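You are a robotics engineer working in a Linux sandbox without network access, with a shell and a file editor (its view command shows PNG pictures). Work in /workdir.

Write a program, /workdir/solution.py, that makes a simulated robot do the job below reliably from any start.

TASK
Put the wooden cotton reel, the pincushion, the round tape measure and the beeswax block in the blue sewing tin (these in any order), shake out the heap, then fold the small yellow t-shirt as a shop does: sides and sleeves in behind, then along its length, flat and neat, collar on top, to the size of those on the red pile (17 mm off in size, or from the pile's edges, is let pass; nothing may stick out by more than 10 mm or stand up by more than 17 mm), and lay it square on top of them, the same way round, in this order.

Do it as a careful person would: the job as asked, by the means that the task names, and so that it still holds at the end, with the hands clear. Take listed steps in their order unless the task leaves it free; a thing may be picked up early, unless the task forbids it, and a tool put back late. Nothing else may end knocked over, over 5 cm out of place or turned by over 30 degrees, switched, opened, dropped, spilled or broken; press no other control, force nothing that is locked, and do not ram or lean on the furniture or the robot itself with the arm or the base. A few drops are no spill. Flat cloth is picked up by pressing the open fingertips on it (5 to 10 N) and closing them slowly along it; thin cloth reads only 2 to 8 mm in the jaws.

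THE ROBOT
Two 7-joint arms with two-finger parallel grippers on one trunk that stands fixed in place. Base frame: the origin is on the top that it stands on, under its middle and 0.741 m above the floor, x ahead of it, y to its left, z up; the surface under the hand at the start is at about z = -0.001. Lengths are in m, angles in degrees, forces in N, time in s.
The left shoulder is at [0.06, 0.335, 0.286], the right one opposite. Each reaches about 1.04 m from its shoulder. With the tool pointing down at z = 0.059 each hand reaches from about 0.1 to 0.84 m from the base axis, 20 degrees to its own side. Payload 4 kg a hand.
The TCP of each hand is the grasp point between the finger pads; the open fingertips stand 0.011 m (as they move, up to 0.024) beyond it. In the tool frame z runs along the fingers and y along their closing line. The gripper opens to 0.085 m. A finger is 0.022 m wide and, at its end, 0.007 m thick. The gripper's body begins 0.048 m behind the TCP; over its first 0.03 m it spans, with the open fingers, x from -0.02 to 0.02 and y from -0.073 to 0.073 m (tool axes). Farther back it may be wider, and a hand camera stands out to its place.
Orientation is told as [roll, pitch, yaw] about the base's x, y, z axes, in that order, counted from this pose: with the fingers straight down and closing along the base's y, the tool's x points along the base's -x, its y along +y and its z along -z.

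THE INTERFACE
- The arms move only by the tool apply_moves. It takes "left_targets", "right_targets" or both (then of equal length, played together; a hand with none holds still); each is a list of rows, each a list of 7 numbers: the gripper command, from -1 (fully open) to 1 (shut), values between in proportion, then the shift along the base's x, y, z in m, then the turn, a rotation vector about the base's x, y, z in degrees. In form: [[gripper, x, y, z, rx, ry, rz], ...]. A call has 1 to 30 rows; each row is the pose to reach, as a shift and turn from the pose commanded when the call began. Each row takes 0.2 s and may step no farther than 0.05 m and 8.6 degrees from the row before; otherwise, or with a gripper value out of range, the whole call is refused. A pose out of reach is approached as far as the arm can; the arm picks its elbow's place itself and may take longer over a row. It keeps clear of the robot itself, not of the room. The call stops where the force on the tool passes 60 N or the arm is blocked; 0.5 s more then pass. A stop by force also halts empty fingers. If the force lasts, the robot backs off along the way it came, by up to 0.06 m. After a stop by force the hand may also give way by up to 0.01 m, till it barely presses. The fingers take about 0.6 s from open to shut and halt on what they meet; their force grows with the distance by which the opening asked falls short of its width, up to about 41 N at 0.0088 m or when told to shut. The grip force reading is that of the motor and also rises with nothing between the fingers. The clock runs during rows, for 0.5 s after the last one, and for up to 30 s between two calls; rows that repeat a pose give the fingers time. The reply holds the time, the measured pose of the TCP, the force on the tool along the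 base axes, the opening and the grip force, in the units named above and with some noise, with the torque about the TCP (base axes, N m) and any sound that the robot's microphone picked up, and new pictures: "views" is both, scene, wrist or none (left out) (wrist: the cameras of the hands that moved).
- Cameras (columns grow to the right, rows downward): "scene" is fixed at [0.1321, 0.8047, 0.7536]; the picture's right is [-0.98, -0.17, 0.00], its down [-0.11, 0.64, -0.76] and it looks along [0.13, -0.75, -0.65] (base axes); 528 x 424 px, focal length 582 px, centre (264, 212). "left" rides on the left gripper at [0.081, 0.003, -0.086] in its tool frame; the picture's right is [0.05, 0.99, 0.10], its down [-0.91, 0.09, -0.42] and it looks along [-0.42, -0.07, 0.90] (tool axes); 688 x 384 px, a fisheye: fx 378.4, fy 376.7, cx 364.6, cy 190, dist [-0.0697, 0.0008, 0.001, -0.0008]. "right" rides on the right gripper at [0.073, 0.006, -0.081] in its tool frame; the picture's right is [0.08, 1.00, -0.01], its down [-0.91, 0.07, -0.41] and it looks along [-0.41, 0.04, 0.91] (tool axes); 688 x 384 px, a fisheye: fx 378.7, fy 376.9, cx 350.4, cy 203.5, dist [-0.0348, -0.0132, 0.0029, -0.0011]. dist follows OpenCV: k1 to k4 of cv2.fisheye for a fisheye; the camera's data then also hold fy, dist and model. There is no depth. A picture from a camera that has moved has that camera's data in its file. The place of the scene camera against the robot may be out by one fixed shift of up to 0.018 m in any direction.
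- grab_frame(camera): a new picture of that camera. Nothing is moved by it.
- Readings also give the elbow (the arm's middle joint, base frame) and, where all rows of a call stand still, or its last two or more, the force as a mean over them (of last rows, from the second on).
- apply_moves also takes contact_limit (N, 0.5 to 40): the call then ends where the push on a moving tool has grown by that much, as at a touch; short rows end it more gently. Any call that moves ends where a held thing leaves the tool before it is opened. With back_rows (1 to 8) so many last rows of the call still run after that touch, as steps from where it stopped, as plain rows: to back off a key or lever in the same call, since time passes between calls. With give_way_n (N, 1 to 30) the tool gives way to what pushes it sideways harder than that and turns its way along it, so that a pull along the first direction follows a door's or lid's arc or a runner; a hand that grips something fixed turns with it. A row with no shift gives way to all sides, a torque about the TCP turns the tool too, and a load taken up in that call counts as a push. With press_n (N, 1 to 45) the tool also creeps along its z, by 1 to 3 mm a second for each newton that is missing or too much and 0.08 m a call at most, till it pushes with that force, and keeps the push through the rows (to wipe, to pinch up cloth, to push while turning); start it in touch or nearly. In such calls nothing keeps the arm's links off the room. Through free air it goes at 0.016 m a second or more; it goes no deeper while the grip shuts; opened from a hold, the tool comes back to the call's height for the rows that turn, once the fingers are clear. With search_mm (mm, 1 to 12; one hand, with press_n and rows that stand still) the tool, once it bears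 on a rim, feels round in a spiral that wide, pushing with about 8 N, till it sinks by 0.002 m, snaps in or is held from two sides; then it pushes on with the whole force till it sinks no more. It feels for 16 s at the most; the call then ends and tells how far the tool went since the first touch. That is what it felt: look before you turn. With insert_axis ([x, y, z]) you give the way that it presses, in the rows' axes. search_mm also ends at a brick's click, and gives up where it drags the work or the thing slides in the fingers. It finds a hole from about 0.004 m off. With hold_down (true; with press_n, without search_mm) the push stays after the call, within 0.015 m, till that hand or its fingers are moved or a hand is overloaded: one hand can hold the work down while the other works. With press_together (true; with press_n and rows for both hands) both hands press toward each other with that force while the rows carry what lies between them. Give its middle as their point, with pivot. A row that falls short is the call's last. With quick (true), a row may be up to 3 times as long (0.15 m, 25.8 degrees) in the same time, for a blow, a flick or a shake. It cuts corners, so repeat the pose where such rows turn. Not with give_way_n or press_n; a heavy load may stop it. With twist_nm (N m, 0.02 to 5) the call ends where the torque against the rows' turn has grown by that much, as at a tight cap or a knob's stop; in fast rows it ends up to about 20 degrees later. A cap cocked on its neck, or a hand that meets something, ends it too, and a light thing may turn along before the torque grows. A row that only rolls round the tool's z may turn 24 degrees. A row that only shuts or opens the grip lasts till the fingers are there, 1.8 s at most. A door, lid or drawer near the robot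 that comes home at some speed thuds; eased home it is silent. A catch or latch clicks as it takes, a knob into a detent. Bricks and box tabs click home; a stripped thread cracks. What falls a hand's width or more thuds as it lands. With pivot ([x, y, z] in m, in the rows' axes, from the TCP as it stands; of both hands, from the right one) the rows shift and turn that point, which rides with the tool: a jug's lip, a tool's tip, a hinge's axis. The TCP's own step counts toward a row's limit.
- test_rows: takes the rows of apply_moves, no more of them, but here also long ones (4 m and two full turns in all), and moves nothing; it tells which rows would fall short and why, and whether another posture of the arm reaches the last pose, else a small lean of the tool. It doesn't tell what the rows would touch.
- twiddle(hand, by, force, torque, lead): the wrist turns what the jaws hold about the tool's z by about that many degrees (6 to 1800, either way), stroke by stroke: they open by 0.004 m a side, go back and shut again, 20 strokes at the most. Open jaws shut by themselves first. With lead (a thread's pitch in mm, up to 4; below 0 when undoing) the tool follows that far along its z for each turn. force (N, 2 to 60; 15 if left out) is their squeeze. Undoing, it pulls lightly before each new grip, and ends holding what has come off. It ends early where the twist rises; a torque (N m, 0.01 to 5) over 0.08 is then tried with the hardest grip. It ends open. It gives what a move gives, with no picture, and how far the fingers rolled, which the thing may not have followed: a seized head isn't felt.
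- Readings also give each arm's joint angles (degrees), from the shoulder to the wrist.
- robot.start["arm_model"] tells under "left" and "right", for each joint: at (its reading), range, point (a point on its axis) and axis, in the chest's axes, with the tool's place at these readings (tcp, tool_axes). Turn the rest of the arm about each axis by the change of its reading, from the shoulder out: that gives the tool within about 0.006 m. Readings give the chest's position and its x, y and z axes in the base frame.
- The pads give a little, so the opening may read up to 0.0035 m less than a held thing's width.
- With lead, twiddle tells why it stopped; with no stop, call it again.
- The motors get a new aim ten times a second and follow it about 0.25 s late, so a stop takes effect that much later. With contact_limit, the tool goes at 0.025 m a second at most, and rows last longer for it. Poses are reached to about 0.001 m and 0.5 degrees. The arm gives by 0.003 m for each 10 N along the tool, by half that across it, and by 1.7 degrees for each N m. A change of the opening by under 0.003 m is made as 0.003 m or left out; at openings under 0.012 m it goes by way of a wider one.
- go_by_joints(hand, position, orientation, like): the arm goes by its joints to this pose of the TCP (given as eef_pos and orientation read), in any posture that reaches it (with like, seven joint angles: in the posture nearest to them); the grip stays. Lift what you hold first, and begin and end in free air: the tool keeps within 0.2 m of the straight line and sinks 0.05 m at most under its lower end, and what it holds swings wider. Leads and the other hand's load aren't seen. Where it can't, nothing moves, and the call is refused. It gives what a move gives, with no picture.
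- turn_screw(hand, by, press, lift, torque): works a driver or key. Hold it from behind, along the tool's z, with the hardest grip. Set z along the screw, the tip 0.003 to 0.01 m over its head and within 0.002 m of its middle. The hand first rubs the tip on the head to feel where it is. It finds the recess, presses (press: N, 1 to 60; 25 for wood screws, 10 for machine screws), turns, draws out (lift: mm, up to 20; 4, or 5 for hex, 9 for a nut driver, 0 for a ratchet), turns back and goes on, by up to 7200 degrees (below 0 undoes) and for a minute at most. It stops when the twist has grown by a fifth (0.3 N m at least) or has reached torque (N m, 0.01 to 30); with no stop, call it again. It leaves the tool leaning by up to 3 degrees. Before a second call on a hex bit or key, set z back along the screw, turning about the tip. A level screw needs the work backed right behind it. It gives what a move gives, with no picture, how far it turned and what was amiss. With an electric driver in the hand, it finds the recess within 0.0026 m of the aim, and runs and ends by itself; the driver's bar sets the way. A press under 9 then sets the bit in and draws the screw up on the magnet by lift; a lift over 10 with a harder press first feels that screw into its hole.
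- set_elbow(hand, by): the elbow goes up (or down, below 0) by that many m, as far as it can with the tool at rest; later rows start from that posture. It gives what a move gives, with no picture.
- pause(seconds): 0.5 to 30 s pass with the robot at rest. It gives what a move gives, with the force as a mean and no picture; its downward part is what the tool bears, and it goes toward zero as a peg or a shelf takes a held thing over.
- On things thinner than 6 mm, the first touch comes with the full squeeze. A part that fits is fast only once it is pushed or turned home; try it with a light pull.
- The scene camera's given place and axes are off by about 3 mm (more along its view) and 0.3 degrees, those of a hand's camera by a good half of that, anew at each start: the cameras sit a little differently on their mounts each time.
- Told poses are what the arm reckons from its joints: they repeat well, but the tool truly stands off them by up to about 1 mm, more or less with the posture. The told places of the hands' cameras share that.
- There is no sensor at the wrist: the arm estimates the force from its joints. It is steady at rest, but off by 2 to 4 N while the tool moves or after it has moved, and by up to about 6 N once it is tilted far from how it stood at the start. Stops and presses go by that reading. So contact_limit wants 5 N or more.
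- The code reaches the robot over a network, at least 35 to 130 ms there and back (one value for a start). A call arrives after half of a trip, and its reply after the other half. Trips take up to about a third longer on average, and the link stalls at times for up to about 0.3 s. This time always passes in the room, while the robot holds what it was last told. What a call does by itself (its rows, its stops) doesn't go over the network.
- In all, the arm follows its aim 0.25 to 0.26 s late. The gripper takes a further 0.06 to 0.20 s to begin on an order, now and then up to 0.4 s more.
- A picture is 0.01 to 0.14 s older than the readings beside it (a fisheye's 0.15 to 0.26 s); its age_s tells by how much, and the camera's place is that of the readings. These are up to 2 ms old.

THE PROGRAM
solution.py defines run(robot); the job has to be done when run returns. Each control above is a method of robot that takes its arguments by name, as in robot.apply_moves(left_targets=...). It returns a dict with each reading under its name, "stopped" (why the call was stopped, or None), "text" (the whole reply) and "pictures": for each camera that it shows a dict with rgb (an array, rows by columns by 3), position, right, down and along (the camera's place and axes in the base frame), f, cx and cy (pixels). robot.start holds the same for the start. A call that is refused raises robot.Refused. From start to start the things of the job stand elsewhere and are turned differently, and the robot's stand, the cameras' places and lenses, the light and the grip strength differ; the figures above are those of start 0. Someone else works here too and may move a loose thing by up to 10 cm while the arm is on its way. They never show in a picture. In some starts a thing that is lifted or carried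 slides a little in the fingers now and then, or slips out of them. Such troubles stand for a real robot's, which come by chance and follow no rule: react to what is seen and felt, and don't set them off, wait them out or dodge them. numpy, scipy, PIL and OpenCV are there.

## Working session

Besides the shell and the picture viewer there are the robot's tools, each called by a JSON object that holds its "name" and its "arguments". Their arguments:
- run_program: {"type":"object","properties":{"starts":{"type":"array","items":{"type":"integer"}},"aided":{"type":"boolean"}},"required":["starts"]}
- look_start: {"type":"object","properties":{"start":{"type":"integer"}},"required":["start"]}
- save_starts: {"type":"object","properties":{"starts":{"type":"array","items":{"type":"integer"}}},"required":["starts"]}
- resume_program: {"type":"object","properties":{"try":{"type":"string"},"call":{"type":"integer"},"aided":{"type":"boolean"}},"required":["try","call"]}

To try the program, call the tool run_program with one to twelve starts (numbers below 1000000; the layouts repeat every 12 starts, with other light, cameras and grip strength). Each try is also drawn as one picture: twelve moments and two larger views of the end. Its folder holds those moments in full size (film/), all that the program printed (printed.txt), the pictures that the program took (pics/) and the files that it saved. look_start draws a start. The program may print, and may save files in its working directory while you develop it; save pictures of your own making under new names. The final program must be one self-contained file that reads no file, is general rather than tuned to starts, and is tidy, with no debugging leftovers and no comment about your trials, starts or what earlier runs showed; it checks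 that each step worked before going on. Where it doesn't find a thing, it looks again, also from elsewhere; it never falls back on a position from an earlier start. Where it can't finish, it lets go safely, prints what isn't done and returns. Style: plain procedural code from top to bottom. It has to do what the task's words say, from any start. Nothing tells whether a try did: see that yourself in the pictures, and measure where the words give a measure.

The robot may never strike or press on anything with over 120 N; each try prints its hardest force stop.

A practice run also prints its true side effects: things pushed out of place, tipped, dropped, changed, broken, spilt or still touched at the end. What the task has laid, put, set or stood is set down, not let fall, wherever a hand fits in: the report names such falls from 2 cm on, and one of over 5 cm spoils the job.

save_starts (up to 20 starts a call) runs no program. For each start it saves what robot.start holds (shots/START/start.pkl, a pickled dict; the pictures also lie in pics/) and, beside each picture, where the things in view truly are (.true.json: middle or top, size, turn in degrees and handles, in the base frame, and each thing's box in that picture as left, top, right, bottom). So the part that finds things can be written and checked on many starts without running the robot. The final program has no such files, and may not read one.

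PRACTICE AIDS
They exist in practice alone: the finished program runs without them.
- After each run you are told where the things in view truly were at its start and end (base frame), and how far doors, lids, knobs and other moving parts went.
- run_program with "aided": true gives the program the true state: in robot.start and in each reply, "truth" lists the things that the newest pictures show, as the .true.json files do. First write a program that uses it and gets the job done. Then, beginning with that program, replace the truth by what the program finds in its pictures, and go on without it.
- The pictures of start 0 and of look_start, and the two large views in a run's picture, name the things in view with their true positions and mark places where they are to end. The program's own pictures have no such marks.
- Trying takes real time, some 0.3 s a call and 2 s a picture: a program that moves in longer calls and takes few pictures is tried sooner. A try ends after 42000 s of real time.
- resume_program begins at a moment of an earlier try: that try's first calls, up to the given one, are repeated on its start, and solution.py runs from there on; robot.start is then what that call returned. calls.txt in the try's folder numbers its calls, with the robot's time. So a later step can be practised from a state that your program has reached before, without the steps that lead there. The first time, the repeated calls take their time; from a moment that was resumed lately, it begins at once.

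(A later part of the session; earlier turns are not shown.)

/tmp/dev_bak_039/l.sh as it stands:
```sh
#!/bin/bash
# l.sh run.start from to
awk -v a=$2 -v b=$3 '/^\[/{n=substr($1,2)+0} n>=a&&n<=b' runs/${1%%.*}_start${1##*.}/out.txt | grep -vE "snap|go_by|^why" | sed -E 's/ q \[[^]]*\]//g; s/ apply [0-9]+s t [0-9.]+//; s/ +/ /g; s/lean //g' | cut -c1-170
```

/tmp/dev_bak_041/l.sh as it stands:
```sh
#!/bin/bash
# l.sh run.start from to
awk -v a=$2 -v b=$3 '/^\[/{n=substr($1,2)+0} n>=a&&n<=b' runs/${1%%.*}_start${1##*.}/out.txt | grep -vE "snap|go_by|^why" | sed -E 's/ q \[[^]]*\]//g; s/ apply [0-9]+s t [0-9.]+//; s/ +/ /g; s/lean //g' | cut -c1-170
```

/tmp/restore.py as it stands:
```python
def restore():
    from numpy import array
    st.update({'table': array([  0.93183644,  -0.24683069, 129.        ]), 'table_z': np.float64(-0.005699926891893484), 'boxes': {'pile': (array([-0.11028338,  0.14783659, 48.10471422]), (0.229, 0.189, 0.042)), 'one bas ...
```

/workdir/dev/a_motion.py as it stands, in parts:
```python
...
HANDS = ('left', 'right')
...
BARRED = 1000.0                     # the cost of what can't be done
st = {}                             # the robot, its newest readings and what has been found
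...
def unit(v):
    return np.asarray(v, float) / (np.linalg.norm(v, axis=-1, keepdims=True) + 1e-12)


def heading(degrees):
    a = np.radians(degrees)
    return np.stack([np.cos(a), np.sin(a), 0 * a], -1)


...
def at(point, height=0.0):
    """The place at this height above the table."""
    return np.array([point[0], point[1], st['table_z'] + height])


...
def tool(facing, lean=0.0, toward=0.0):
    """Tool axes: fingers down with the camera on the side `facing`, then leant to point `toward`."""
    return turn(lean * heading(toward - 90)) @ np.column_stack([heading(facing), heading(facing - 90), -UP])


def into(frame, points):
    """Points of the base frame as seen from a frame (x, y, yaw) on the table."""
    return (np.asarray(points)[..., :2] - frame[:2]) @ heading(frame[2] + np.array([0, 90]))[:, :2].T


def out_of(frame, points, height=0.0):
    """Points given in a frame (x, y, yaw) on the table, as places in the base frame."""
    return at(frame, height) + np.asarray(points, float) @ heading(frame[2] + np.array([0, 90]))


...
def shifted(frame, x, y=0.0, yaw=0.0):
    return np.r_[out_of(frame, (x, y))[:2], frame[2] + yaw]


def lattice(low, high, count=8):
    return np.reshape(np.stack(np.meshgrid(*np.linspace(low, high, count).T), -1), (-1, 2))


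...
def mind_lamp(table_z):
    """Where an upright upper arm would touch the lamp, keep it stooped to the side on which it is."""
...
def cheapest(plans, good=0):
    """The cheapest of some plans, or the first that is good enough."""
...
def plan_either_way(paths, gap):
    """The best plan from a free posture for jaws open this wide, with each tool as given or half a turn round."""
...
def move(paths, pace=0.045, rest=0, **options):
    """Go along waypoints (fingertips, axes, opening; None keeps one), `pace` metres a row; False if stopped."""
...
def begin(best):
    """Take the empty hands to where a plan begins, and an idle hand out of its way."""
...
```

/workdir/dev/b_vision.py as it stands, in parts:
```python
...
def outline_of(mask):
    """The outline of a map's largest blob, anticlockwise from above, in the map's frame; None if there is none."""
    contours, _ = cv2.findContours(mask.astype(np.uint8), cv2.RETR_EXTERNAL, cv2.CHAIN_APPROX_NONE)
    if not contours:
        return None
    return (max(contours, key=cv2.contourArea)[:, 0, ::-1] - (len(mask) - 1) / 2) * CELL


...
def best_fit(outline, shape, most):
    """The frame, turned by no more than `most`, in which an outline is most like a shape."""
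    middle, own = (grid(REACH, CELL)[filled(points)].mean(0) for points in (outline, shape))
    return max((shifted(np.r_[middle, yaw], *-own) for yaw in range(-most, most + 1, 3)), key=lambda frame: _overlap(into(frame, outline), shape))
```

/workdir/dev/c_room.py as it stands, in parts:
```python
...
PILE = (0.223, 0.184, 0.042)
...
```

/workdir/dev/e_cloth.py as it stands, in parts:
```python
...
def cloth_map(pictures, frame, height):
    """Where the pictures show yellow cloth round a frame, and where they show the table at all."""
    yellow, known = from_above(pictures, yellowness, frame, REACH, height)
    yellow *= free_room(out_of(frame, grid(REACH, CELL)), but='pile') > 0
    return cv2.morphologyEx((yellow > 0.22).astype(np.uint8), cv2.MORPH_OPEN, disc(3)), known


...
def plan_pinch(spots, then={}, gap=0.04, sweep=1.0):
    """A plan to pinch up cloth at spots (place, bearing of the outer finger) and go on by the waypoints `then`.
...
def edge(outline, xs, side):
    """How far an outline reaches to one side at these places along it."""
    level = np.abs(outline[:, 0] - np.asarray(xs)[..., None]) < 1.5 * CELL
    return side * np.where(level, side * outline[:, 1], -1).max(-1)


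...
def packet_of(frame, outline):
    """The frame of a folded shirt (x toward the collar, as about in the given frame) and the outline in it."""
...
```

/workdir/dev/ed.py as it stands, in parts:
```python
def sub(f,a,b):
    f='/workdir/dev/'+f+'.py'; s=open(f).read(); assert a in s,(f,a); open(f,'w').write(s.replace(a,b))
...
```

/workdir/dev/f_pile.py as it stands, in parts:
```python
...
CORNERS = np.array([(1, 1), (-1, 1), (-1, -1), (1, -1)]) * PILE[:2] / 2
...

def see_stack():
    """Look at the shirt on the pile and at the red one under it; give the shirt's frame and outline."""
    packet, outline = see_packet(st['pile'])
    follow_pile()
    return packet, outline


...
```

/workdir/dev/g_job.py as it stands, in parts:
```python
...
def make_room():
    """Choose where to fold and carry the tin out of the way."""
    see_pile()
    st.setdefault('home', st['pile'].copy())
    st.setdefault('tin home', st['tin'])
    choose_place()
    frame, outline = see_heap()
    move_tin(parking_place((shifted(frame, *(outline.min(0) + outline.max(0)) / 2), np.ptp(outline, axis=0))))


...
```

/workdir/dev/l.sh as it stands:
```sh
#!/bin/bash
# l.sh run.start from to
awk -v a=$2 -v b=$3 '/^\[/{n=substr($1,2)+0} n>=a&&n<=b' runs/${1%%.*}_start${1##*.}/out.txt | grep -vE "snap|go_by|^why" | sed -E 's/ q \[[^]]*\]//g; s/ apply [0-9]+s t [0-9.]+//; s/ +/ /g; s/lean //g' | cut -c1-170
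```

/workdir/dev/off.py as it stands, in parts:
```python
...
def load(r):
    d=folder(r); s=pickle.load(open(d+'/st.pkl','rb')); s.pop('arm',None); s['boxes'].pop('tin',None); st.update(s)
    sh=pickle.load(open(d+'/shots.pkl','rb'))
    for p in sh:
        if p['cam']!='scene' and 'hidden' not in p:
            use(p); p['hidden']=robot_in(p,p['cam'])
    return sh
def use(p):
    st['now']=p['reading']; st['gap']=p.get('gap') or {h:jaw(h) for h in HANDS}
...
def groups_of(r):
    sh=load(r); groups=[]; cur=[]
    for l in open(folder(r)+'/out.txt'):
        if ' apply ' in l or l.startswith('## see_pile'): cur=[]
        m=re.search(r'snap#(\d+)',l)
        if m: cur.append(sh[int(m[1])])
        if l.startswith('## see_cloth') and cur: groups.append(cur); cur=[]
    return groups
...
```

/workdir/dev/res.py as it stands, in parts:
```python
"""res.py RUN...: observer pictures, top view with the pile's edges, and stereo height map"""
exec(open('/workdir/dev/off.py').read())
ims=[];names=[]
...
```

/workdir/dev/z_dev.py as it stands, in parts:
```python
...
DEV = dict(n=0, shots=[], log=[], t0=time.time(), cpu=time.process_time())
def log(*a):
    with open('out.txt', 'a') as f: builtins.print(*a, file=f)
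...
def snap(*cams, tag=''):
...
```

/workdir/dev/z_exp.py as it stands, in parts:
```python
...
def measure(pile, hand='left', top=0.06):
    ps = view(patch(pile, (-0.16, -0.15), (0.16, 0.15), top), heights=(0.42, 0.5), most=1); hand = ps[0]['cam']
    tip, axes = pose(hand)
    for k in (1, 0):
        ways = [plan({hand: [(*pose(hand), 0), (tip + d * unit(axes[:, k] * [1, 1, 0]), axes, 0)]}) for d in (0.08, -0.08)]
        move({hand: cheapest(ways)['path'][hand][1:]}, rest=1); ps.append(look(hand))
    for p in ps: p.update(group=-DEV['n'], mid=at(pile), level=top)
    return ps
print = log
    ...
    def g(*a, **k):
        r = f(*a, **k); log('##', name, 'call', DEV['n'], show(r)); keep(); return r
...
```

View /workdir/pics/a.png

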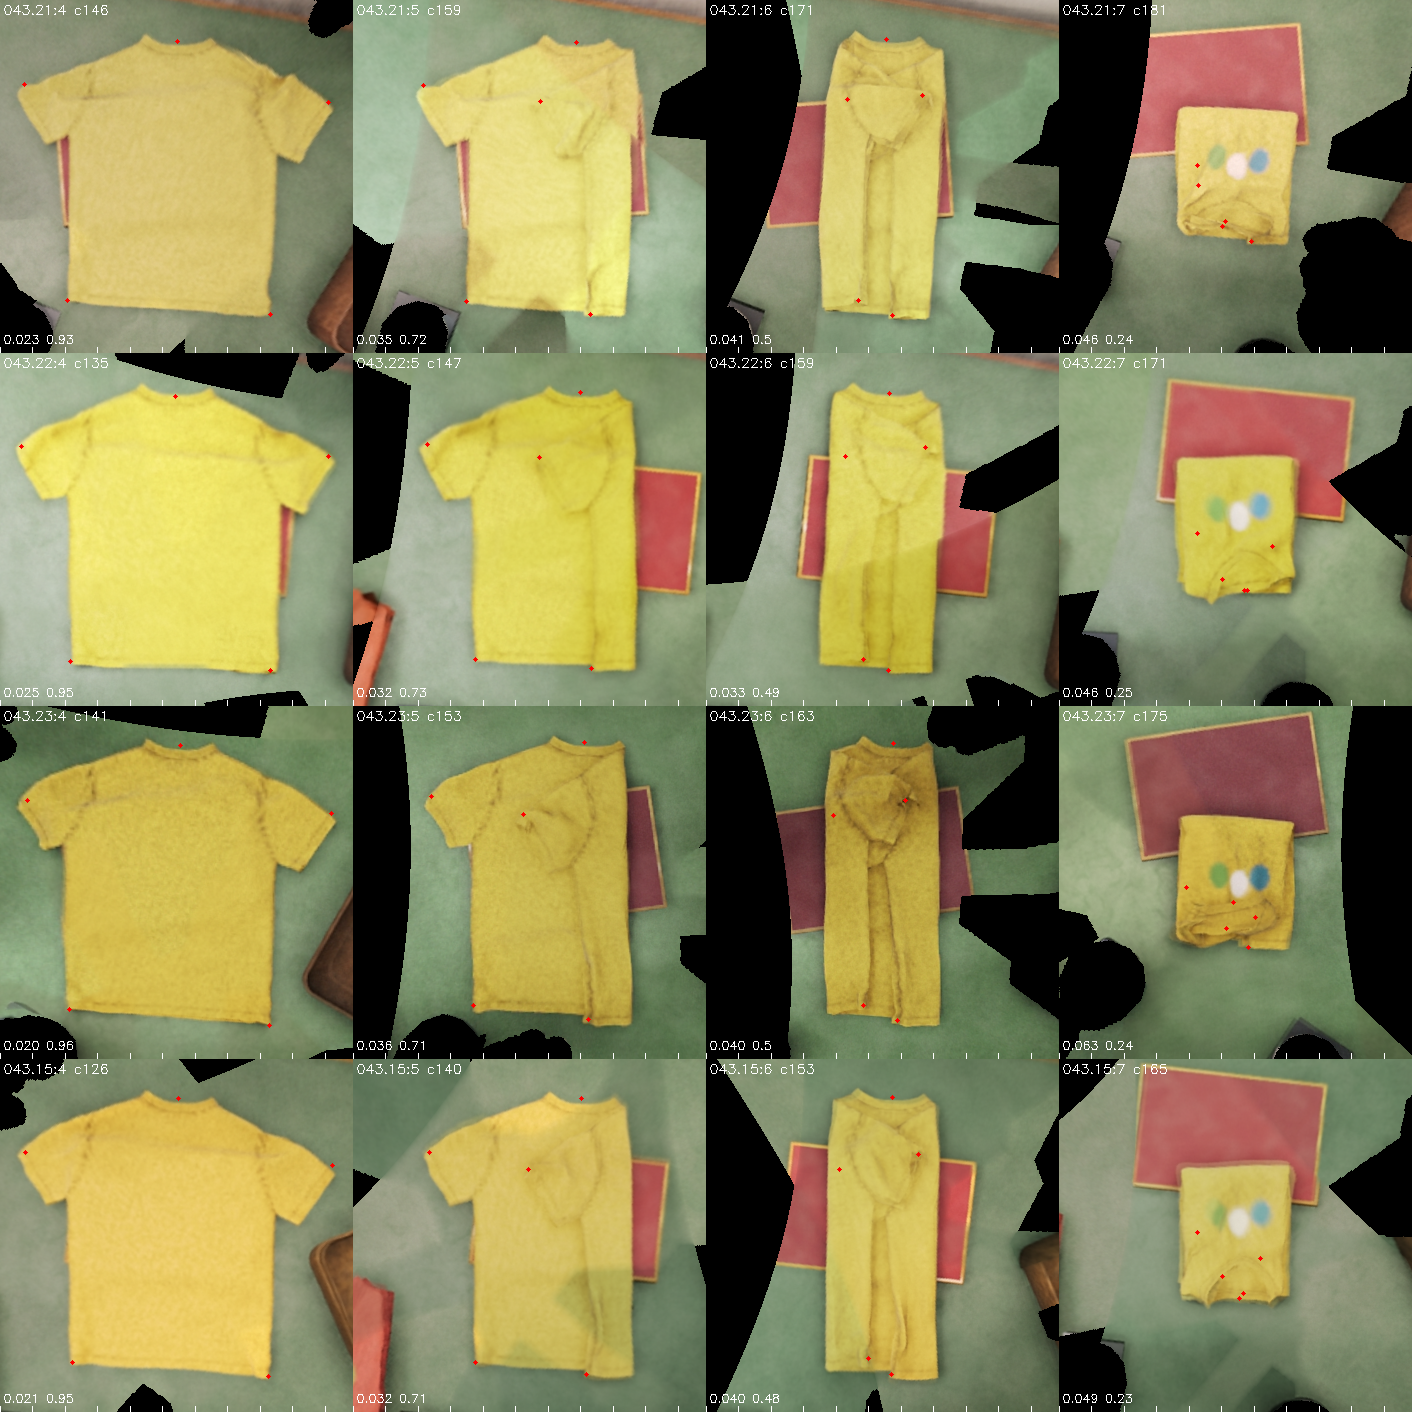

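```bash
cd /workdir; cat dev/embed.py; cat dev/mk.py; cat dev/e_dry.py; for r in 15 21 22 23; do tail -1 runs/043_start$r/calls.txt; done; ls dev/old | head -50
```

```text
"""embed.py RUN.START: python text that restores st"""
import pickle,sys,glob,numpy as np
s=pickle.load(open('/workdir/runs/'+sys.argv[1].replace('.','_start')+'/st.pkl','rb'))
s={k:s[k] for k in ('table','table_z','boxes','pile','board','tin','place','across')}
print('def restore():\n    from numpy import array\n    st.update('+repr(s).replace('\n',' ')+"); st['boxes']['pile'] = (st['pile'], PILE)")
import sys,pickle,glob,json,numpy as np,os
keys={}
if os.path.exists('dev/keys.pkl'): keys=pickle.load(open('dev/keys.pkl','rb'))
for f in glob.glob('shots/*/start.pkl'):
    n=int(f.split('/')[1])
    if n in [v[0] for v in keys.values()]: continue
    s=pickle.load(open(f,'rb'))
    zt=[t['foot_top_z'][0] for c in ('scene','left','right') for t in json.load(open(f'shots/{n}/pics/000_{c}.true.json'))['things'] if t['name']=='mending board'][0]
    keys[tuple(s['left_eef_pos'][:2])]=(n,zt)
pickle.dump(keys,open('dev/keys.pkl','wb'))
L=pickle.load(open('dev/layouts.pkl','rb'))
lay={i:([float(x) for x in B]+[float(a+90)],{k:(t['centre'][:2]+[t['yaw']],t['size'][:2]+[t['foot_top_z'][1]-T['mending board']['foot_top_z'][0]]) for k,t in T.items() if k in('mending board','blue sewing tin','dark willow basket','wicker basket','folded red t-shirt')}) for i,(a,B,u,v,T) in L.items()}
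src=''.join(open(f).read() for f in sys.argv[1:])
src+=f"\nKEYS={keys!r}\nLAY={lay!r}\ndef which():\n    p=np.array(st['robot'].start['left_eef_pos'][:2]); return KEYS[min(KEYS,key=lambda k:np.abs(p-k).sum())]\n"
s=pickle.load(open('shots/0/start.pkl','rb'))
src+=f"ARM0={ {k:s[k] for k in ('arm_model','chest position')}!r}\n"
open('solution.py','w').write(src); compile(src,'s','exec')
if 'DRY' in globals():
    SEEN = pickle.load(open('/workdir/dev/seen.pkl', 'rb'))
    def survey():
        n, zt = which(); st.update(SEEN[n % 12]); mind_lamp(-0.011); [view(patch(st['table'], (a, 0.1), (a + 0.675, 0.68), 0.04), heights=(0.45, 0.55, 0.62), most=2, enough=0.88) for a in (0.05, 0.725)]; feel_table(); st['table_z'] = {31: -0.01, 23: -0.01}.get(n, zt); mind_lamp(st['table_z'])
    def see_things(): see_tin(st['board']); st['things'] = {}
    def fill_tin(): see_things()
    def see_tin(near): st['tin'] = near if near is not st['board'] else st['tin']; view(patch(near, (-0.14, -0.11), (0.14, 0.11), 0.02), (0.36, 0.42), enough=0.9)
    def place_tin(*a): return True
    def follow_pile(ways=0): st['pile'][:] = shifted(st['pile'], P.pop('drawn', 0))
    P['drawn'] = -0.025
    def see_pile(): view(patch(st['pile'], (-0.14, -0.12), (0.14, 0.12), PILE[2]), (0.4, 0.48), steep=4)
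    FAKE = dict(take_tail=[np.array([[-50, 50], [-50, -50], [60, 0]]) / 1000], lay_across=[ACROSS], spread=[OPEN], fold=[np.clip(OPEN, [-1, -0.092], 1), np.clip(OPEN, [-1, -0.092], [1, 0.092])], see_packet=[CORNERS, CORNERS])
    OFFS = [0, (0.036, 0.012, 4), (0, 0, 0)]; _draw = draw
    def draw(*a): _draw(*a); DEV['draws'] = DEV.get('draws', 0) + 1
    def print_shows(o): return len(FAKE['see_packet']) < 2
    def see_cloth(frame, points, height=0.004, heights=(0.42, 0.52, 0.6), rounds=3, steep=1):
        who = traceback.extract_stack()[-3].name
        o = into(frame, out_of(np.r_[st['heap'], st['table'][2] - 65], [(0.125, 0), (0, 0.08), (-0.09, 0.04), (-0.09, -0.04), (0, -0.08)]))
        if FAKE.get(who): o = FAKE[who].pop(0)
        elif who == 'see_packet': o = into(frame, out_of(shifted(st['pile'], *OFFS[min(DEV.get('draws', 0), 2)]), CORNERS))
        view(points, heights, enough=0.95, steep=steep); return outline_of(filled(o))
297 768.7 s grab_frame
257 646.4 s grab_frame
248 613.5 s grab_frame
339 897.2 s grab_frame
a_motion.py
e.py
e015.py
e018.py
e022.py
e024.py
e026.py
e028.py
pre.py
z_dev.py
z_exp.py
```

```bash
cd /workdir; cat > dev/embed.py <<'E'
"""embed.py RUN.START[:call]...: python text that restores st at a resumed moment, keyed by the robot's time"""
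import pickle,sys,glob,numpy as np
out={}
for a in sys.argv[1:]:
    r,_,c=a.partition(':'); d='/workdir/runs/'+r.replace('.','_start')
    s=pickle.load(open(d+'/st.pkl','rb')); calls=open(d+'/calls.txt').read().strip().split('\n')
    t=float(calls[int(c)-1 if c else -1].split()[1])
    out[t]={k:s[k] for k in ('table','table_z','boxes','pile','board','tin','place','across','home','tin home') if k in s}; out[t]['name']=a
print('def restore():\n    from numpy import array\n    S = '+repr(out).replace('\n',' ')+"\n    st.update(S[min(S, key=lambda t: abs(t - st['now']['t']))]); st['boxes']['pile'] = (st['pile'], PILE); mind_lamp(st['table_z']); st['left undone'] = []; log('## resumed', st['name'])")
E
python3 dev/embed.py 043.15 043.21 043.22 043.23 > dev/e.py; cat >> dev/e.py <<'E'
def top(hand, tag):
    p = snap(hand); log('## top', tag, [round(t['top_z'] - st['table_z'] - 0.042, 3) for t in p['truth'] if 'yellow' in t['name']])
def main():
    restore(); frame = st['pile'].copy(); st['boxes'].pop('pile')
    for y in (-0.06, 0.0, 0.06):
        axes = tool(frame[2])
        path = [(out_of(frame, (0.075, y), PILE[2] + 0.14), axes, 25)]
        for x in (0.075, 0.04, 0.0, -0.04, -0.075):
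            path += [(out_of(frame, (x, y), PILE[2] + h), axes, -25) for h in (0.055, 0.006, 0.055)]
        path.append((out_of(frame, (-0.075, y), PILE[2] + 0.14), axes, 25))
        best = cheapest(plan_either_way({hand: path}, 0.025) for hand in HANDS)
        begin(best); (hand, path), = best['path'].items(); top(hand, 'before')
        move({hand: [(*path[0], 0.025)]})
        for k in range(5):
            move({hand: [path[1 + 3 * k]]}); move({hand: [path[2 + 3 * k]]}, contact_limit=10); move({hand: [path[3 + 3 * k]]}, rest=3); top(hand, (y, k))
        move({hand: path[-1:]})
    measure(frame)
E
python3 dev/mk.py dev/a_motion.py dev/b_vision.py dev/c_room.py dev/d_things.py dev/e_cloth.py dev/f_pile.py dev/g_job.py dev/y_params.py dev/z_dev.py dev/z_exp.py dev/e.py
```

```text
(no output)
```

{"name": "resume_program", "arguments": {"try": "043_start21", "call": 257, "aided": true}}

```text
start 21: the program ran to its end; ended at 647 s after 2 calls; force stops 0; side effects: none; picture: runs/044_start21/film.png
truly, at the start (base frame, m): wooden cotton reel middle [0.418, 0.3, 0.024], turned 77.0 degrees; blue sewing tin inside top [0.415, 0.177, 0.007], turned 111.0 degrees; pincushion middle [0.396, 0.352, 0.023], turned 87.0 degrees; round tape measure middle [0.289, 0.313, 0.012], turned -104.0 degrees; beeswax block middle [0.313, 0.256, 0.013], turned -174.0 degrees; small yellow t-shirt middle [0.102, 0.154, 0.024], its own corners (two of the hem, then the upper outer ends) [[0.108, 0.073, -0.006], [0.098, 0.146, -0.006], [0.204, 0.205, -0.007], [0.026, 0.096, -0.007]], the middle of its top edge [0.124, 0.24, -0.002], 21% lying open; blue sewing tin middle [0.415, 0.177, 0.021], turned 111.0 degrees; mending board middle [0.386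, 0.233, -0.002], turned -65.0 degrees; dark willow basket middle [0.348, -0.216, 0.03], turned -11.0 degrees
truly, at the end (base frame, m): wooden cotton reel middle [0.441, 0.221, 0.028], turned 77.0 degrees; blue sewing tin inside top [0.417, 0.178, 0.007], turned 111.0 degrees; pincushion middle [0.375, 0.196, 0.027], turned 95.0 degrees; round tape measure middle [0.399, 0.14, 0.016], turned -109.0 degrees; beeswax block middle [0.462, 0.162, 0.017], turned -159.0 degrees; small yellow t-shirt middle [-0.011, 0.5, 0.046], its own corners (two of the hem, then the upper outer ends) [[0.096, 0.55, 0.051], [0.091, 0.507, 0.048], [0.003, 0.445, 0.042], [0.021, 0.453, 0.052]], the middle of its top edge [0.077, 0.519, 0.046], 27% lying open; blue sewing tin middle [0.417, 0.178, 0.021], turned 111.0 degrees; mending board middle [0.386, 0.233, -0.002], turned -65.0 degrees; dark willow basket middle [0.348, -0.216, 0.03], turned -11.0 degrees; folded red t-shirt middle [-0.005, 0.5, 0.002], turned -78.0 degrees; blue shorts middle [0.074, 0.806, 0.044], its own corners (two of the hem, then the upper outer ends) [[0.1, 0.863, 0.013], [-0.001, 0.815, 0.014], [-0.023, 0.833, 0.038], [0.091, 0.906, 0.017]], the middle of its top edge [-0.01, 0.792, 0.057], 19% lying open
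```

{"name": "resume_program", "arguments": {"try": "043_start22", "call": 248, "aided": true}}

```text
start 22: the program ran to its end; ended at 614 s after 2 calls; force stops 0; side effects: none; picture: runs/045_start22/film.png
truly, at the start (base frame, m): wooden cotton reel middle [0.477, 0.137, 0.027], turned 13.0 degrees; blue sewing tin inside top [0.41, 0.017, 0.01], turned 88.0 degrees; pincushion middle [0.461, 0.19, 0.026], turned -15.0 degrees; round tape measure middle [0.365, 0.191, 0.015], turned -57.0 degrees; beeswax block middle [0.37, 0.135, 0.016], turned -159.0 degrees; small yellow t-shirt middle [0.171, 0.076, 0.027], its own corners (two of the hem, then the upper outer ends) [[0.16, -0.005, -0.004], [0.165, 0.069, -0.004], [0.281, 0.105, -0.004], [0.084, 0.035, -0.004]], the middle of its top edge [0.21, 0.155, 0.001], 21% lying open; blue sewing tin middle [0.41, 0.017, 0.024], turned 88.0 degrees; mending board middle [0.413, 0.087, 0.001], turned -92.0 degrees; dark willow basket middle [0.314, -0.279, 0.033], turned -8.0 degrees; folded red t-shirt middle [0.191, 0.504, 0.026], turned -100.0 degrees
truly, at the end (base frame, m): wooden cotton reel middle [0.369, -0.015, 0.031], turned 12.0 degrees; blue sewing tin inside top [0.413, 0.016, 0.01], turned 88.0 degrees; pincushion middle [0.45, -0.01, 0.03], turned -16.0 degrees; round tape measure middle [0.443, 0.042, 0.019], turned -57.0 degrees; beeswax block middle [0.386, 0.047, 0.02], turned -93.0 degrees; small yellow t-shirt middle [0.187, 0.507, 0.048], its own corners (two of the hem, then the upper outer ends) [[0.301, 0.505, 0.049], [0.282, 0.469, 0.046], [0.238, 0.557, 0.046], [0.194, 0.444, 0.052]], the middle of its top edge [0.289, 0.499, 0.05], 26% lying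 open; blue sewing tin middle [0.413, 0.016, 0.024], turned 88.0 degrees; mending board middle [0.413, 0.087, 0.001], turned -92.0 degrees; folded red t-shirt middle [0.191, 0.504, 0.026], turned -100.0 degrees; folded red t-shirt middle [0.192, 0.496, 0.005], turned -101.0 degrees; dark willow basket middle [0.314, -0.279, 0.033], turned -8.0 degrees
```

```bash
cd /workdir; for d in runs/04[4-9]*; do echo $d; grep "## \|Error\|Failed" $d/out.txt | sed 's/np.float64//g; s/## top//' | tr '\n' ' '; echo; done
```

```text
runs/044_start21
## resumed 043.21     raise Failed(trouble) <run_path>.Failed: the arms do not reach 
runs/045_start22
## resumed 043.22     raise Failed(trouble) <run_path>.Failed: the arms do not reach 
```

```bash
cd /workdir; grep "^why\|^cost" runs/044_start21/out.txt | head -8 | cut -c1-170;  grep "^why\|^cost" runs/045_start22/out.txt | head -8 | cut -c1-170; python3 - <<'E'
s=open('/workdir/dev/e.py').read()
i=s.index('def main')
s=s[:i]+'''def main():
    restore(); frame = st['pile'].copy(); st['boxes'].pop('pile')
    for y in (-0.06, 0.0, 0.06):
        for x in (0.075, 0.04, 0.0, -0.04, -0.075):
            best = cheapest((plan_either_way({hand: [(out_of(frame, (x, y), PILE[2] + h), tool(frame[2] + a), s) for h, s in ((0.12, 46), (0.055, -35), (0.006, -35))]}, 0.025) for hand in HANDS for a in (0, 90)), 20)
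            if best['cost'] > BARRED: log('## no reach', x, y); continue
            begin(best); (hand, path), = best['path'].items()
            if x > 0.07: top(hand, 'before')
            move({hand: [(*path[1], 0.025)]}); move({hand: [path[2]]}, contact_limit=10); move({hand: path[1::-1]}, rest=3); top(hand, (y, x))
    measure(frame)
'''
open('/workdir/dev/e.py','w').write(s)
E
python3 dev/mk.py dev/a_motion.py dev/b_vision.py dev/c_room.py dev/d_things.py dev/e_cloth.py dev/f_pile.py dev/g_job.py dev/y_params.py dev/z_dev.py dev/z_exp.py dev/e.py
```

```text
cost 13240 <module>
why l0/17 s 1000 room 0.040 other 0.524 joint 11 miss 0.003 [ -66   -2    0  134    6   63 -132] [0.086 0.466 0.177]
why l1/17 s 1004 room 0.038 other 0.524 joint 3 miss 0.005 [ -54   18   -9  142   22   44 -168] [0.086 0.466 0.094]
why l2/17 s 1009 room 0.049 other 0.524 joint -3 miss 0.005 [ -50   29   -5  145   30   31 -178] [0.086 0.466 0.045]
why l3/17 s 1004 room 0.038 other 0.524 joint 3 miss 0.005 [ -55   18  -10  142   22   44 -169] [0.086 0.466 0.094]
why l4/17 s 1009 room 0.019 other 0.524 joint -2 miss 0.005 [ -59   16   -8  147   26   41 -167] [0.052 0.457 0.094]
why l5/17 s 1012 room 0.031 other 0.524 joint -5 miss 0.005 [ -54   28   -3  150   37   27 -180] [0.052 0.457 0.045]
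why l6/17 s 1009 room 0.019 other 0.524 joint -2 miss 0.005 [ -62   16  -12  147   27   42 -169] [0.052 0.457 0.094]
cost 4064 <module>
why l1/17 s 1000 room 0.138 other 0.524 joint 16 miss 0.003 [-19  20  -1 129  10  46  18] [0.259 0.435 0.095]
why l2/17 s 1000 room 0.114 other 0.524 joint 13 miss 0.003 [-18  28   0 132  13  35  15] [0.259 0.435 0.046]
why l3/17 s 1000 room 0.138 other 0.524 joint 16 miss 0.003 [-19  20  -2 129  11  46  18] [0.259 0.435 0.095]
why l4/17 s 1001 room 0.112 other 0.524 joint 10 miss 0.003 [-21  17  -1 135  12  43  20] [0.224 0.44  0.095]
why l5/17 s 1000 room 0.095 other 0.524 joint 14 miss 0.005 [-16  31   0 131  16  42  11] [0.224 0.44  0.048]
why l6/17 s 1001 room 0.112 other 0.524 joint 11 miss 0.003 [-23  17  -2 134  12  43  19] [0.224 0.44  0.095]
why l7/17 s 1001 room 0.101 other 0.524 joint 10 miss 0.005 [-21  21  -1 135  16  48  16] [0.185 0.447 0.097]
```

{"name": "resume_program", "arguments": {"try": "043_start21", "call": 257, "aided": true}}

```text
start 21: the program ran to its end; ended at 785 s after 86 calls; force stops 0; side effects: none; picture: runs/046_start21/film.png
truly, at the start (base frame, m): wooden cotton reel middle [0.418, 0.3, 0.024], turned 77.0 degrees; blue sewing tin inside top [0.415, 0.177, 0.007], turned 111.0 degrees; pincushion middle [0.396, 0.352, 0.023], turned 87.0 degrees; round tape measure middle [0.289, 0.313, 0.012], turned -104.0 degrees; beeswax block middle [0.313, 0.256, 0.013], turned -174.0 degrees; small yellow t-shirt middle [0.102, 0.154, 0.024], its own corners (two of the hem, then the upper outer ends) [[0.108, 0.073, -0.006], [0.098, 0.146, -0.006], [0.204, 0.205, -0.007], [0.026, 0.096, -0.007]], the middle of its top edge [0.124, 0.24, -0.002], 21% lying open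; blue sewing tin middle [0.415, 0.177, 0.021], turned 111.0 degrees; mending board middle [0.386, 0.233, -0.002], turned -65.0 degrees; dark willow basket middle [0.348, -0.216, 0.03], turned -11.0 degrees
truly, at the end (base frame, m): wooden cotton reel middle [0.441, 0.221, 0.028], turned 77.0 degrees; blue sewing tin inside top [0.417, 0.178, 0.007], turned 111.0 degrees; pincushion middle [0.375, 0.196, 0.027], turned 95.0 degrees; round tape measure middle [0.399, 0.14, 0.016], turned -109.0 degrees; beeswax block middle [0.462, 0.162, 0.017], turned -159.0 degrees; small yellow t-shirt middle [-0.011, 0.5, 0.045], its own corners (two of the hem, then the upper outer ends) [[0.096, 0.55, 0.051], [0.092, 0.507, 0.045], [0.003, 0.445, 0.043], [0.022, 0.453, 0.052]], the middle of its top edge [0.078, 0.519, 0.041], 27% lying open; blue sewing tin middle [0.417, 0.178, 0.021], turned 111.0 degrees; mending board middle [0.386, 0.233, -0.002], turned -65.0 degrees; dark willow basket middle [0.348, -0.216, 0.03], turned -11.0 degrees; folded red t-shirt middle [-0.009, 0.503, 0.023], turned -77.0 degrees; folded red t-shirt middle [-0.005, 0.5, 0.002], turned -78.0 degrees
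```

{"name": "resume_program", "arguments": {"try": "043_start22", "call": 248, "aided": true}}

```text
start 22: the program ran to its end; ended at 736 s after 86 calls; force stops 0; side effects: none; picture: runs/047_start22/film.png
truly, at the start (base frame, m): wooden cotton reel middle [0.477, 0.137, 0.027], turned 13.0 degrees; blue sewing tin inside top [0.41, 0.017, 0.01], turned 88.0 degrees; pincushion middle [0.461, 0.19, 0.026], turned -15.0 degrees; round tape measure middle [0.365, 0.191, 0.015], turned -57.0 degrees; beeswax block middle [0.37, 0.135, 0.016], turned -159.0 degrees; small yellow t-shirt middle [0.171, 0.076, 0.027], its own corners (two of the hem, then the upper outer ends) [[0.16, -0.005, -0.004], [0.165, 0.069, -0.004], [0.281, 0.105, -0.004], [0.084, 0.035, -0.004]], the middle of its top edge [0.21, 0.155, 0.001], 21% lying open; blue sewing tin middle [0.41, 0.017, 0.024], turned 88.0 degrees; mending board middle [0.413, 0.087, 0.001], turned -92.0 degrees; dark willow basket middle [0.314, -0.279, 0.033], turned -8.0 degrees; folded red t-shirt middle [0.191, 0.504, 0.026], turned -100.0 degrees
truly, at the end (base frame, m): wooden cotton reel middle [0.369, -0.015, 0.031], turned 12.0 degrees; blue sewing tin inside top [0.413, 0.016, 0.01], turned 88.0 degrees; pincushion middle [0.45, -0.01, 0.03], turned -16.0 degrees; round tape measure middle [0.443, 0.042, 0.019], turned -57.0 degrees; beeswax block middle [0.386, 0.047, 0.02], turned -93.0 degrees; small yellow t-shirt middle [0.188, 0.507, 0.047], its own corners (two of the hem, then the upper outer ends) [[0.302, 0.506, 0.048], [0.282, 0.469, 0.046], [0.238, 0.556, 0.046], [0.194, 0.444, 0.051]], the middle of its top edge [0.289, 0.499, 0.048], 27% lying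 open; blue sewing tin middle [0.413, 0.016, 0.024], turned 88.0 degrees; mending board middle [0.413, 0.087, 0.001], turned -92.0 degrees; folded red t-shirt middle [0.191, 0.504, 0.026], turned -100.0 degrees; folded red t-shirt middle [0.192, 0.496, 0.005], turned -101.0 degrees; dark willow basket middle [0.314, -0.279, 0.033], turned -8.0 degrees
```

```bash
cd /workdir; for d in runs/04[6-9]*; do echo $d; grep "## \|Error\|Failed" $d/out.txt | sed 's/np.float64//g; s/## top//' | tr '\n' ' '; echo; done
```

```text
runs/046_start21
## resumed 043.21  before [(0.051)]  (-0.06, 0.075) [(0.043)]  (-0.06, 0.04) [(0.04)]  (-0.06, 0.0) [(0.036)]  (-0.06, -0.04) [(0.036)]  (-0.06, -0.075) [(0.036)]  before [(0.036)]  (0.0, 0.075) [(0.036)]  (0.0, 0.04) [(0.035)]  (0.0, 0.0) [(0.035)]  (0.0, -0.04) [(0.035)]  (0.0, -0.075) [(0.035)]  before [(0.035)]  (0.06, 0.075) [(0.035)]  (0.06, 0.04) [(0.035)]  (0.06, 0.0) [(0.035)]  (0.06, -0.04) [(0.035)]  (0.06, -0.075) [(0.035)] 
runs/047_start22
## resumed 043.22  before [(0.042)]  (-0.06, 0.075) [(0.037)]  (-0.06, 0.04) [(0.035)]  (-0.06, 0.0) [(0.034)]  (-0.06, -0.04) [(0.031)]  (-0.06, -0.075) [(0.031)]  before [(0.031)]  (0.0, 0.075) [(0.031)]  (0.0, 0.04) [(0.031)]  (0.0, 0.0) [(0.031)]  (0.0, -0.04) [(0.031)]  (0.0, -0.075) [(0.031)]  before [(0.031)]  (0.06, 0.075) [(0.031)]  (0.06, 0.04) [(0.031)]  (0.06, 0.0) [(0.031)]  (0.06, -0.04) [(0.031)]  (0.06, -0.075) [(0.031)] 
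```

```bash
cd /workdir; python3 dev/res.py 043.21 046.21 043.22 047.22; dev/l.sh 047.22 1 24 | cut -c1-200
```

```text
043.21 extent [-0.111 -0.09 ] [0.115 0.09 ] H med/90/max [0.022 0.038 0.062] [np.float64(0.051)]
046.21 extent [-0.109 -0.095] [0.113 0.095] H med/90/max [0.018 0.026 0.034] [np.float64(0.035)]
043.22 extent [-0.11  -0.084] [0.111 0.1  ] H med/90/max [0.022 0.03  0.044] [np.float64(0.042)]
047.22 extent [-0.11  -0.081] [0.114 0.1  ] H med/90/max [0.018 0.024 0.032] [np.float64(0.031)]
## resumed 043.22
## top before [np.float64(0.042)]
[5] +1.1 | l [0.259 0.435 0.094] 16 gap 0.024 F [0.1, -1.6, 0.2]
[6] +2.6 | l [0.259 0.434 0.048] 16 gap 0.024 F [-0.7, -0.6, 0.6]
[7] +2.0 | l [0.258 0.435 0.158] 8 gap 0.024 F [-1.2, -0.3, -1.4]
## top (-0.06, 0.075) [np.float64(0.037)]
[10] +1.0 | l [0.224 0.439 0.095] 16 gap 0.024 F [-0.7, -0.3, 0.1]
[11] +2.6 | l [0.225 0.441 0.049] 25 gap 0.024 F [0.9, 0.6, 3.3]
[12] +2.0 | l [0.224 0.44 0.159] 16 gap 0.024 F [-0.5, -0.3, -0.4]
## top (-0.06, 0.04) [np.float64(0.035)]
[15] +1.0 | l [0.184 0.447 0.097] 25 gap 0.024 F [-0.4, 0.0, -0.3]
[16] +2.6 | l [0.185 0.446 0.051] 35 gap 0.024 F [-1.2, -0.3, 6.1]
[17] +2.1 | l [0.184 0.446 0.161] 25 gap 0.024 F [-0.6, -1.0, -0.5]
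## top (-0.06, 0.0) [np.float64(0.034)]
[20] +1.0 | l [0.145 0.453 0.098] 35 gap 0.024 F [-0.4, -0.6, 0.3]
[21] +2.6 | l [0.145 0.453 0.051] 35 gap 0.024 F [-0.4, 0.1, 6.9]
[22] +2.0 | l [0.146 0.452 0.162] 35 gap 0.024 F [-1.0, 0.1, -1.5]
## top (-0.06, -0.04) [np.float64(0.031)]
```

View /workdir/pics/a.png

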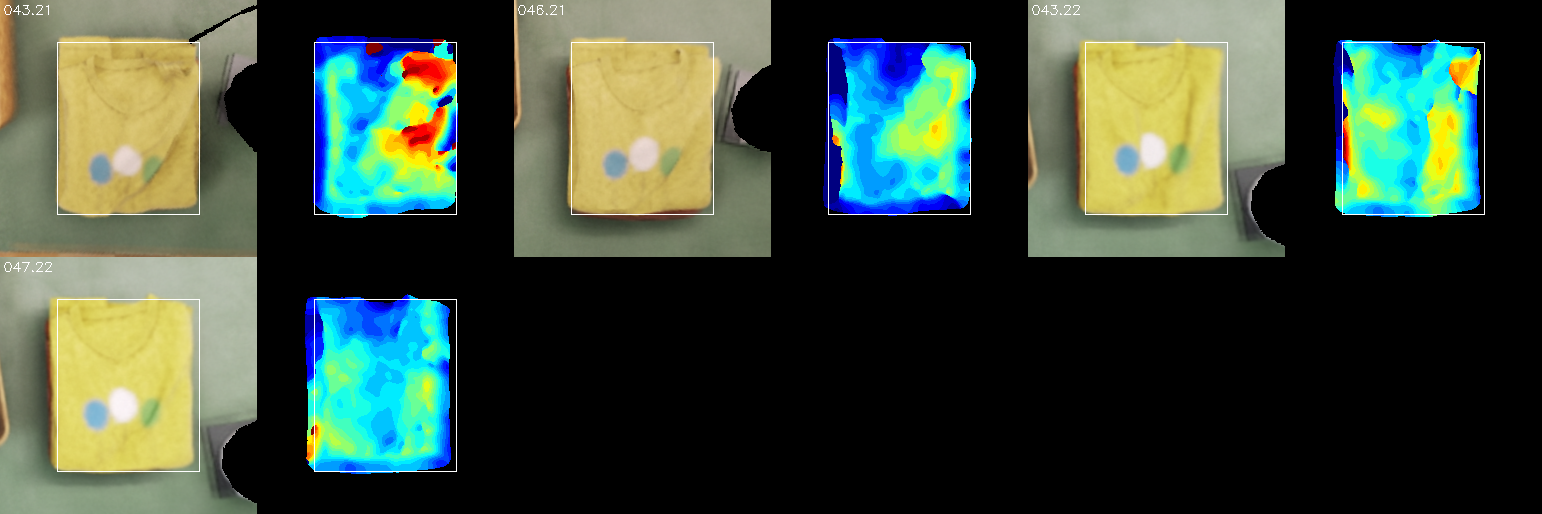

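```bash
cd /workdir; cat > dev/out.py <<'E'
"""out.py RUN.START...: size, stick-out and edges at the last see_stack"""
exec(open('/workdir/dev/off.py').read())
def sides(o):
    xs,ys=np.linspace(-0.085,0.085,35),np.linspace(-0.07,0.07,29)
    med=np.array([np.median(edge(o[:,::-1],ys,1)),-np.median(edge(o[:,::-1],ys,-1)),np.median(edge(o,xs,1)),-np.median(edge(o,xs,-1))])
    return med,np.array([o[:,0].max(),-o[:,0].min(),o[:,1].max(),-o[:,1].min()])
ims=[]
for r in sys.argv[1:]:
    gs=groups_of(r); pile=st['pile'].copy(); res=''
    on=[g for g in gs if g[0].get('level',0)>0.045]
    if not on: continue
    k=[i for i,g in enumerate(gs) if g[0].get('level',0)<0.045][-1]
    for ps in (gs[k],on[-1]):
        use(ps[-1]); lv=ps[0]['level']; near=pile if lv>0.045 else np.r_[ps[0]['mid'][:2],st['place'][2]+180]
        o=outline_of(cloth_map(ps,near,lv)[0]); rough=best_fit(o,CORNERS,36); pk,o=packet_of(shifted(near,*rough),into(rough,o))
        med,mx=sides(o); f=lambda v:str((np.array(v)*1000).round().astype(int))
        res+=f' | size {f([med[0]+med[1],med[2]+med[3]])} out(c,f,l,r) {f(mx-med)} steep {np.degrees(np.arccos(unit(ps[0]["position"]-at(pk))[2])):.0f}'
    print(r,res)
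E
python3 dev/out.py 043.{12,13,14,15,17,18,20,21,22,23,43} 042.{0,1,2,3,4,5,6,7,8,9,10,11} 2>&1 | tail -30
```

```text
043.12  | size [198 174] out(c,f,l,r) [3 1 4 4] steep 1 | size [210 172] out(c,f,l,r) [10  6  2  2] steep 1
043.13  | size [192 180] out(c,f,l,r) [3 4 4 3] steep 0 | size [203 181] out(c,f,l,r) [9 4 3 3] steep 1
043.14  | size [217 178] out(c,f,l,r) [9 1 9 4] steep 11 | size [210 180] out(c,f,l,r) [10  4  0 12] steep 0
043.15  | size [208 166] out(c,f,l,r) [6 2 4 2] steep 0 | size [215 168] out(c,f,l,r) [5 9 2 3] steep 0
043.17  | size [189 179] out(c,f,l,r) [11  3  4  3] steep 11 | size [211 172] out(c,f,l,r) [2 6 3 2] steep 1
043.18  | size [212 176] out(c,f,l,r) [12  2  9  8] steep 11 | size [212 176] out(c,f,l,r) [10  2  2  2] steep 10
043.20  | size [201 180] out(c,f,l,r) [11  2  6  5] steep 11 | size [210 177] out(c,f,l,r) [4 6 2 2] steep 0
043.21  | size [197 179] out(c,f,l,r) [9 1 4 4] steep 11 | size [214 176] out(c,f,l,r) [6 4 5 1] steep 0
043.22  | size [210 181] out(c,f,l,r) [13  2  2  6] steep 0 | size [218 180] out(c,f,l,r) [4 2 4 0] steep 0
043.23  | size [200 178] out(c,f,l,r) [4 2 2 6] steep 0 | size [212 172] out(c,f,l,r) [14  9  3 16] steep 0
043.43  | size [214 176] out(c,f,l,r) [10  1  2  2] steep 0 | size [208 175] out(c,f,l,r) [ 6  2  7 15] steep 0
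042.0  | size [228 182] out(c,f,l,r) [16  4  6  4] steep 12 | size [228 185] out(c,f,l,r) [14  3  4  2] steep 11
042.1  | size [226 402] out(c,f,l,r) [16 30 11 52] steep 8 | size [250 197] out(c,f,l,r) [12 16 59 27] steep 25
042.2  | size [212 189] out(c,f,l,r) [8 2 3 7] steep 25 | size [212 185] out(c,f,l,r) [11  3  3  2] steep 25
042.3  | size [219 179] out(c,f,l,r) [12  3  4  6] steep 12 | size [215 177] out(c,f,l,r) [10  3  2 10] steep 13
042.4  | size [208 179] out(c,f,l,r) [13  1  9  3] steep 12 | size [212 176] out(c,f,l,r) [12  4  2  4] steep 11
042.5  | size [218 176] out(c,f,l,r) [13  5  3  8] steep 12 | size [222 178] out(c,f,l,r) [9 7 3 5] steep 12
042.6  | size [226 185] out(c,f,l,r) [15  2  7  5] steep 14 | size [222 179] out(c,f,l,r) [10  6  4 12] steep 2
042.7  | size [221 185] out(c,f,l,r) [11  1  2  7] steep 12 | size [224 180] out(c,f,l,r) [13  4  2  9] steep 13
042.8  | size [207 187] out(c,f,l,r) [11  2  4  2] steep 12 | size [218 182] out(c,f,l,r) [7 5 2 5] steep 11
042.9  | size [229 171] out(c,f,l,r) [14  2  5  9] steep 12 | size [222 170] out(c,f,l,r) [ 9  7  3 11] steep 3
042.10  | size [266 372] out(c,f,l,r) [ 21  18  47 102] steep 7 | size [217 170] out(c,f,l,r) [9 5 1 5] steep 8
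042.11  | size [237 188] out(c,f,l,r) [10  4  6  2] steep 0 | size [227 179] out(c,f,l,r) [ 7  9  8 10] steep 10
```

```bash
cd /workdir; python3 - <<'E'
exec(open('dev/ed.py').read())
sub('f_pile','''def see_stack():''','''def pat(packet, x, y, aside=0.0):
    """Press the shirt down at a spot with the fingertips, and stroke its top layer so far to the left."""
    spot, shift = out_of(packet, (x, y), 0.005), aside * heading(packet[2] + 90)
    best = cheapest((plan_pinch({hand: (spot, packet[2] + out)}, gap=0.025, sweep=0) for hand in HANDS for out in (90, 0, 45, 135)), 20)
    if best['cost'] < BARRED:
        begin(best)
        (hand, (high, low, (spot, axes))), = best['path'].items()
        move({hand: [(*low, 0.025), *[(spot, axes)] * 2, *[(spot + shift,)] * 2, (low[0] + shift, low[1]), high]}, pace=0.025)


def see_stack():''')
s=open('/workdir/dev/e.py').read()
i=s.index('def main')
s=s[:i]+'''def sides(o):
    xs,ys=np.linspace(-0.085,0.085,35),np.linspace(-0.07,0.07,29)
    med=np.array([np.median(edge(o[:,::-1],ys,1)),-np.median(edge(o[:,::-1],ys,-1)),np.median(edge(o,xs,1)),-np.median(edge(o,xs,-1))])
    return med,np.array([o[:,0].max(),-o[:,0].min(),o[:,1].max(),-o[:,1].min()])
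def show(tag):
    packet, o = see_stack(); med, mx = sides(o); f = lambda v: str((np.array(v) * 1000).round().astype(int))
    o = into(DEV.setdefault('ref', packet), out_of(packet, o))
    log('##', tag, 'size', f([med[0] + med[1], med[2] + med[3]]), 'out', f(mx - med), 'top', f(DEV['shirt']['top_z'] - st['table_z'] - 0.042), 'right', f(edge(o, np.linspace(-0.09, 0.09, 7), -1)), 'left', f(edge(o, np.linspace(-0.09, 0.09, 7), 1)))
    return packet
def main():
    restore(); packet = show('before')
    for x, y in lattice((-0.078, -0.06), (0.078, 0.06), 5): pat(packet, x, y)
    packet = show('patted')
    pat(packet, 0.075, -0.062, 0.01); packet = show('stroked')
    pat(packet, 0.075, -0.062, 0.01); packet = show('stroked')
    measure(st['pile'])
'''
open('/workdir/dev/e.py','w').write(s)
E
cat > dev/r.sh <<'E'
#!/bin/bash
cd /workdir; python3 dev/mk.py dev/a_motion.py dev/b_vision.py dev/c_room.py dev/d_things.py dev/e_cloth.py dev/f_pile.py dev/g_job.py dev/y_params.py dev/z_dev.py dev/z_exp.py dev/e.py; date
E
chmod +x dev/r.sh; dev/r.sh
```

```text
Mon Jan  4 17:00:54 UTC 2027
```

{"name": "resume_program", "arguments": {"try": "043_start21", "call": 257, "aided": true}}

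```text
start 21: the program ran to its end; ended at 867 s after 78 calls; force stops 0; side effects: none; picture: runs/048_start21/film.png
truly, at the start (base frame, m): wooden cotton reel middle [0.418, 0.3, 0.024], turned 77.0 degrees; blue sewing tin inside top [0.415, 0.177, 0.007], turned 111.0 degrees; pincushion middle [0.396, 0.352, 0.023], turned 87.0 degrees; round tape measure middle [0.289, 0.313, 0.012], turned -104.0 degrees; beeswax block middle [0.313, 0.256, 0.013], turned -174.0 degrees; small yellow t-shirt middle [0.102, 0.154, 0.024], its own corners (two of the hem, then the upper outer ends) [[0.108, 0.073, -0.006], [0.098, 0.146, -0.006], [0.204, 0.205, -0.007], [0.026, 0.096, -0.007]], the middle of its top edge [0.124, 0.24, -0.002], 21% lying open; blue sewing tin middle [0.415, 0.177, 0.021], turned 111.0 degrees; mending board middle [0.386, 0.233, -0.002], turned -65.0 degrees; dark willow basket middle [0.348, -0.216, 0.03], turned -11.0 degrees
truly, at the end (base frame, m): wooden cotton reel middle [0.441, 0.221, 0.028], turned 77.0 degrees; blue sewing tin inside top [0.417, 0.178, 0.007], turned 111.0 degrees; pincushion middle [0.375, 0.196, 0.027], turned 95.0 degrees; round tape measure middle [0.399, 0.14, 0.016], turned -109.0 degrees; beeswax block middle [0.462, 0.162, 0.017], turned -159.0 degrees; small yellow t-shirt middle [-0.011, 0.499, 0.045], its own corners (two of the hem, then the upper outer ends) [[0.095, 0.548, 0.051], [0.092, 0.507, 0.048], [0.003, 0.444, 0.043], [0.021, 0.451, 0.051]], the middle of its top edge [0.08, 0.519, 0.04], 28% lying open; blue sewing tin middle [0.417, 0.178, 0.021], turned 111.0 degrees; mending board middle [0.386, 0.233, -0.002], turned -65.0 degrees; dark willow basket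 middle [0.348, -0.216, 0.03], turned -11.0 degrees; folded red t-shirt middle [-0.009, 0.503, 0.023], turned -77.0 degrees; folded red t-shirt middle [-0.005, 0.5, 0.002], turned -78.0 degrees
```

```bash
cd /workdir; for d in runs/048*; do echo $d; grep "## \|Error\|Failed\|!!" $d/out.txt | sed 's/np.float64//g'; done; python3 dev/sc.py 0.16 2.2 c4 048.21; grep -c apply runs/048*/out.txt
```

```text
runs/048_start21
## resumed 043.21
## overlap 0.9
## before size [216 174] out [6 2 4 2] top 51 right [-84 -86 -88 -88 -89 -87 -87] left [92 92 88 88 87 87 85]
## overlap 0.92
## patted size [215 178] out [5 3 3 5] top 35 right [-86 -88 -90 -90 -91 -97 -87] left [92 90 88 86 87 89 83]
## overlap 0.92
## stroked size [215 178] out [5 3 4 5] top 35 right [-84 -88 -88 -90 -91 -97 -85] left [94 90 88 86 87 89 85]
## overlap 0.92
## stroked size [215 178] out [5 4 3 5] top 35 right [-84 -88 -90 -90 -91 -95 -85] left [92 90 88 86 87 89 85]
29Traceback (most recent call last):
  File "/workdir/dev/sc.py", line 26, in <module>
    z=0*next(i for i in ims if i is not None)
        ~~~~^^^^^^^^^^^^^^^^^^^^^^^^^^^^^^^^^
StopIteration
```

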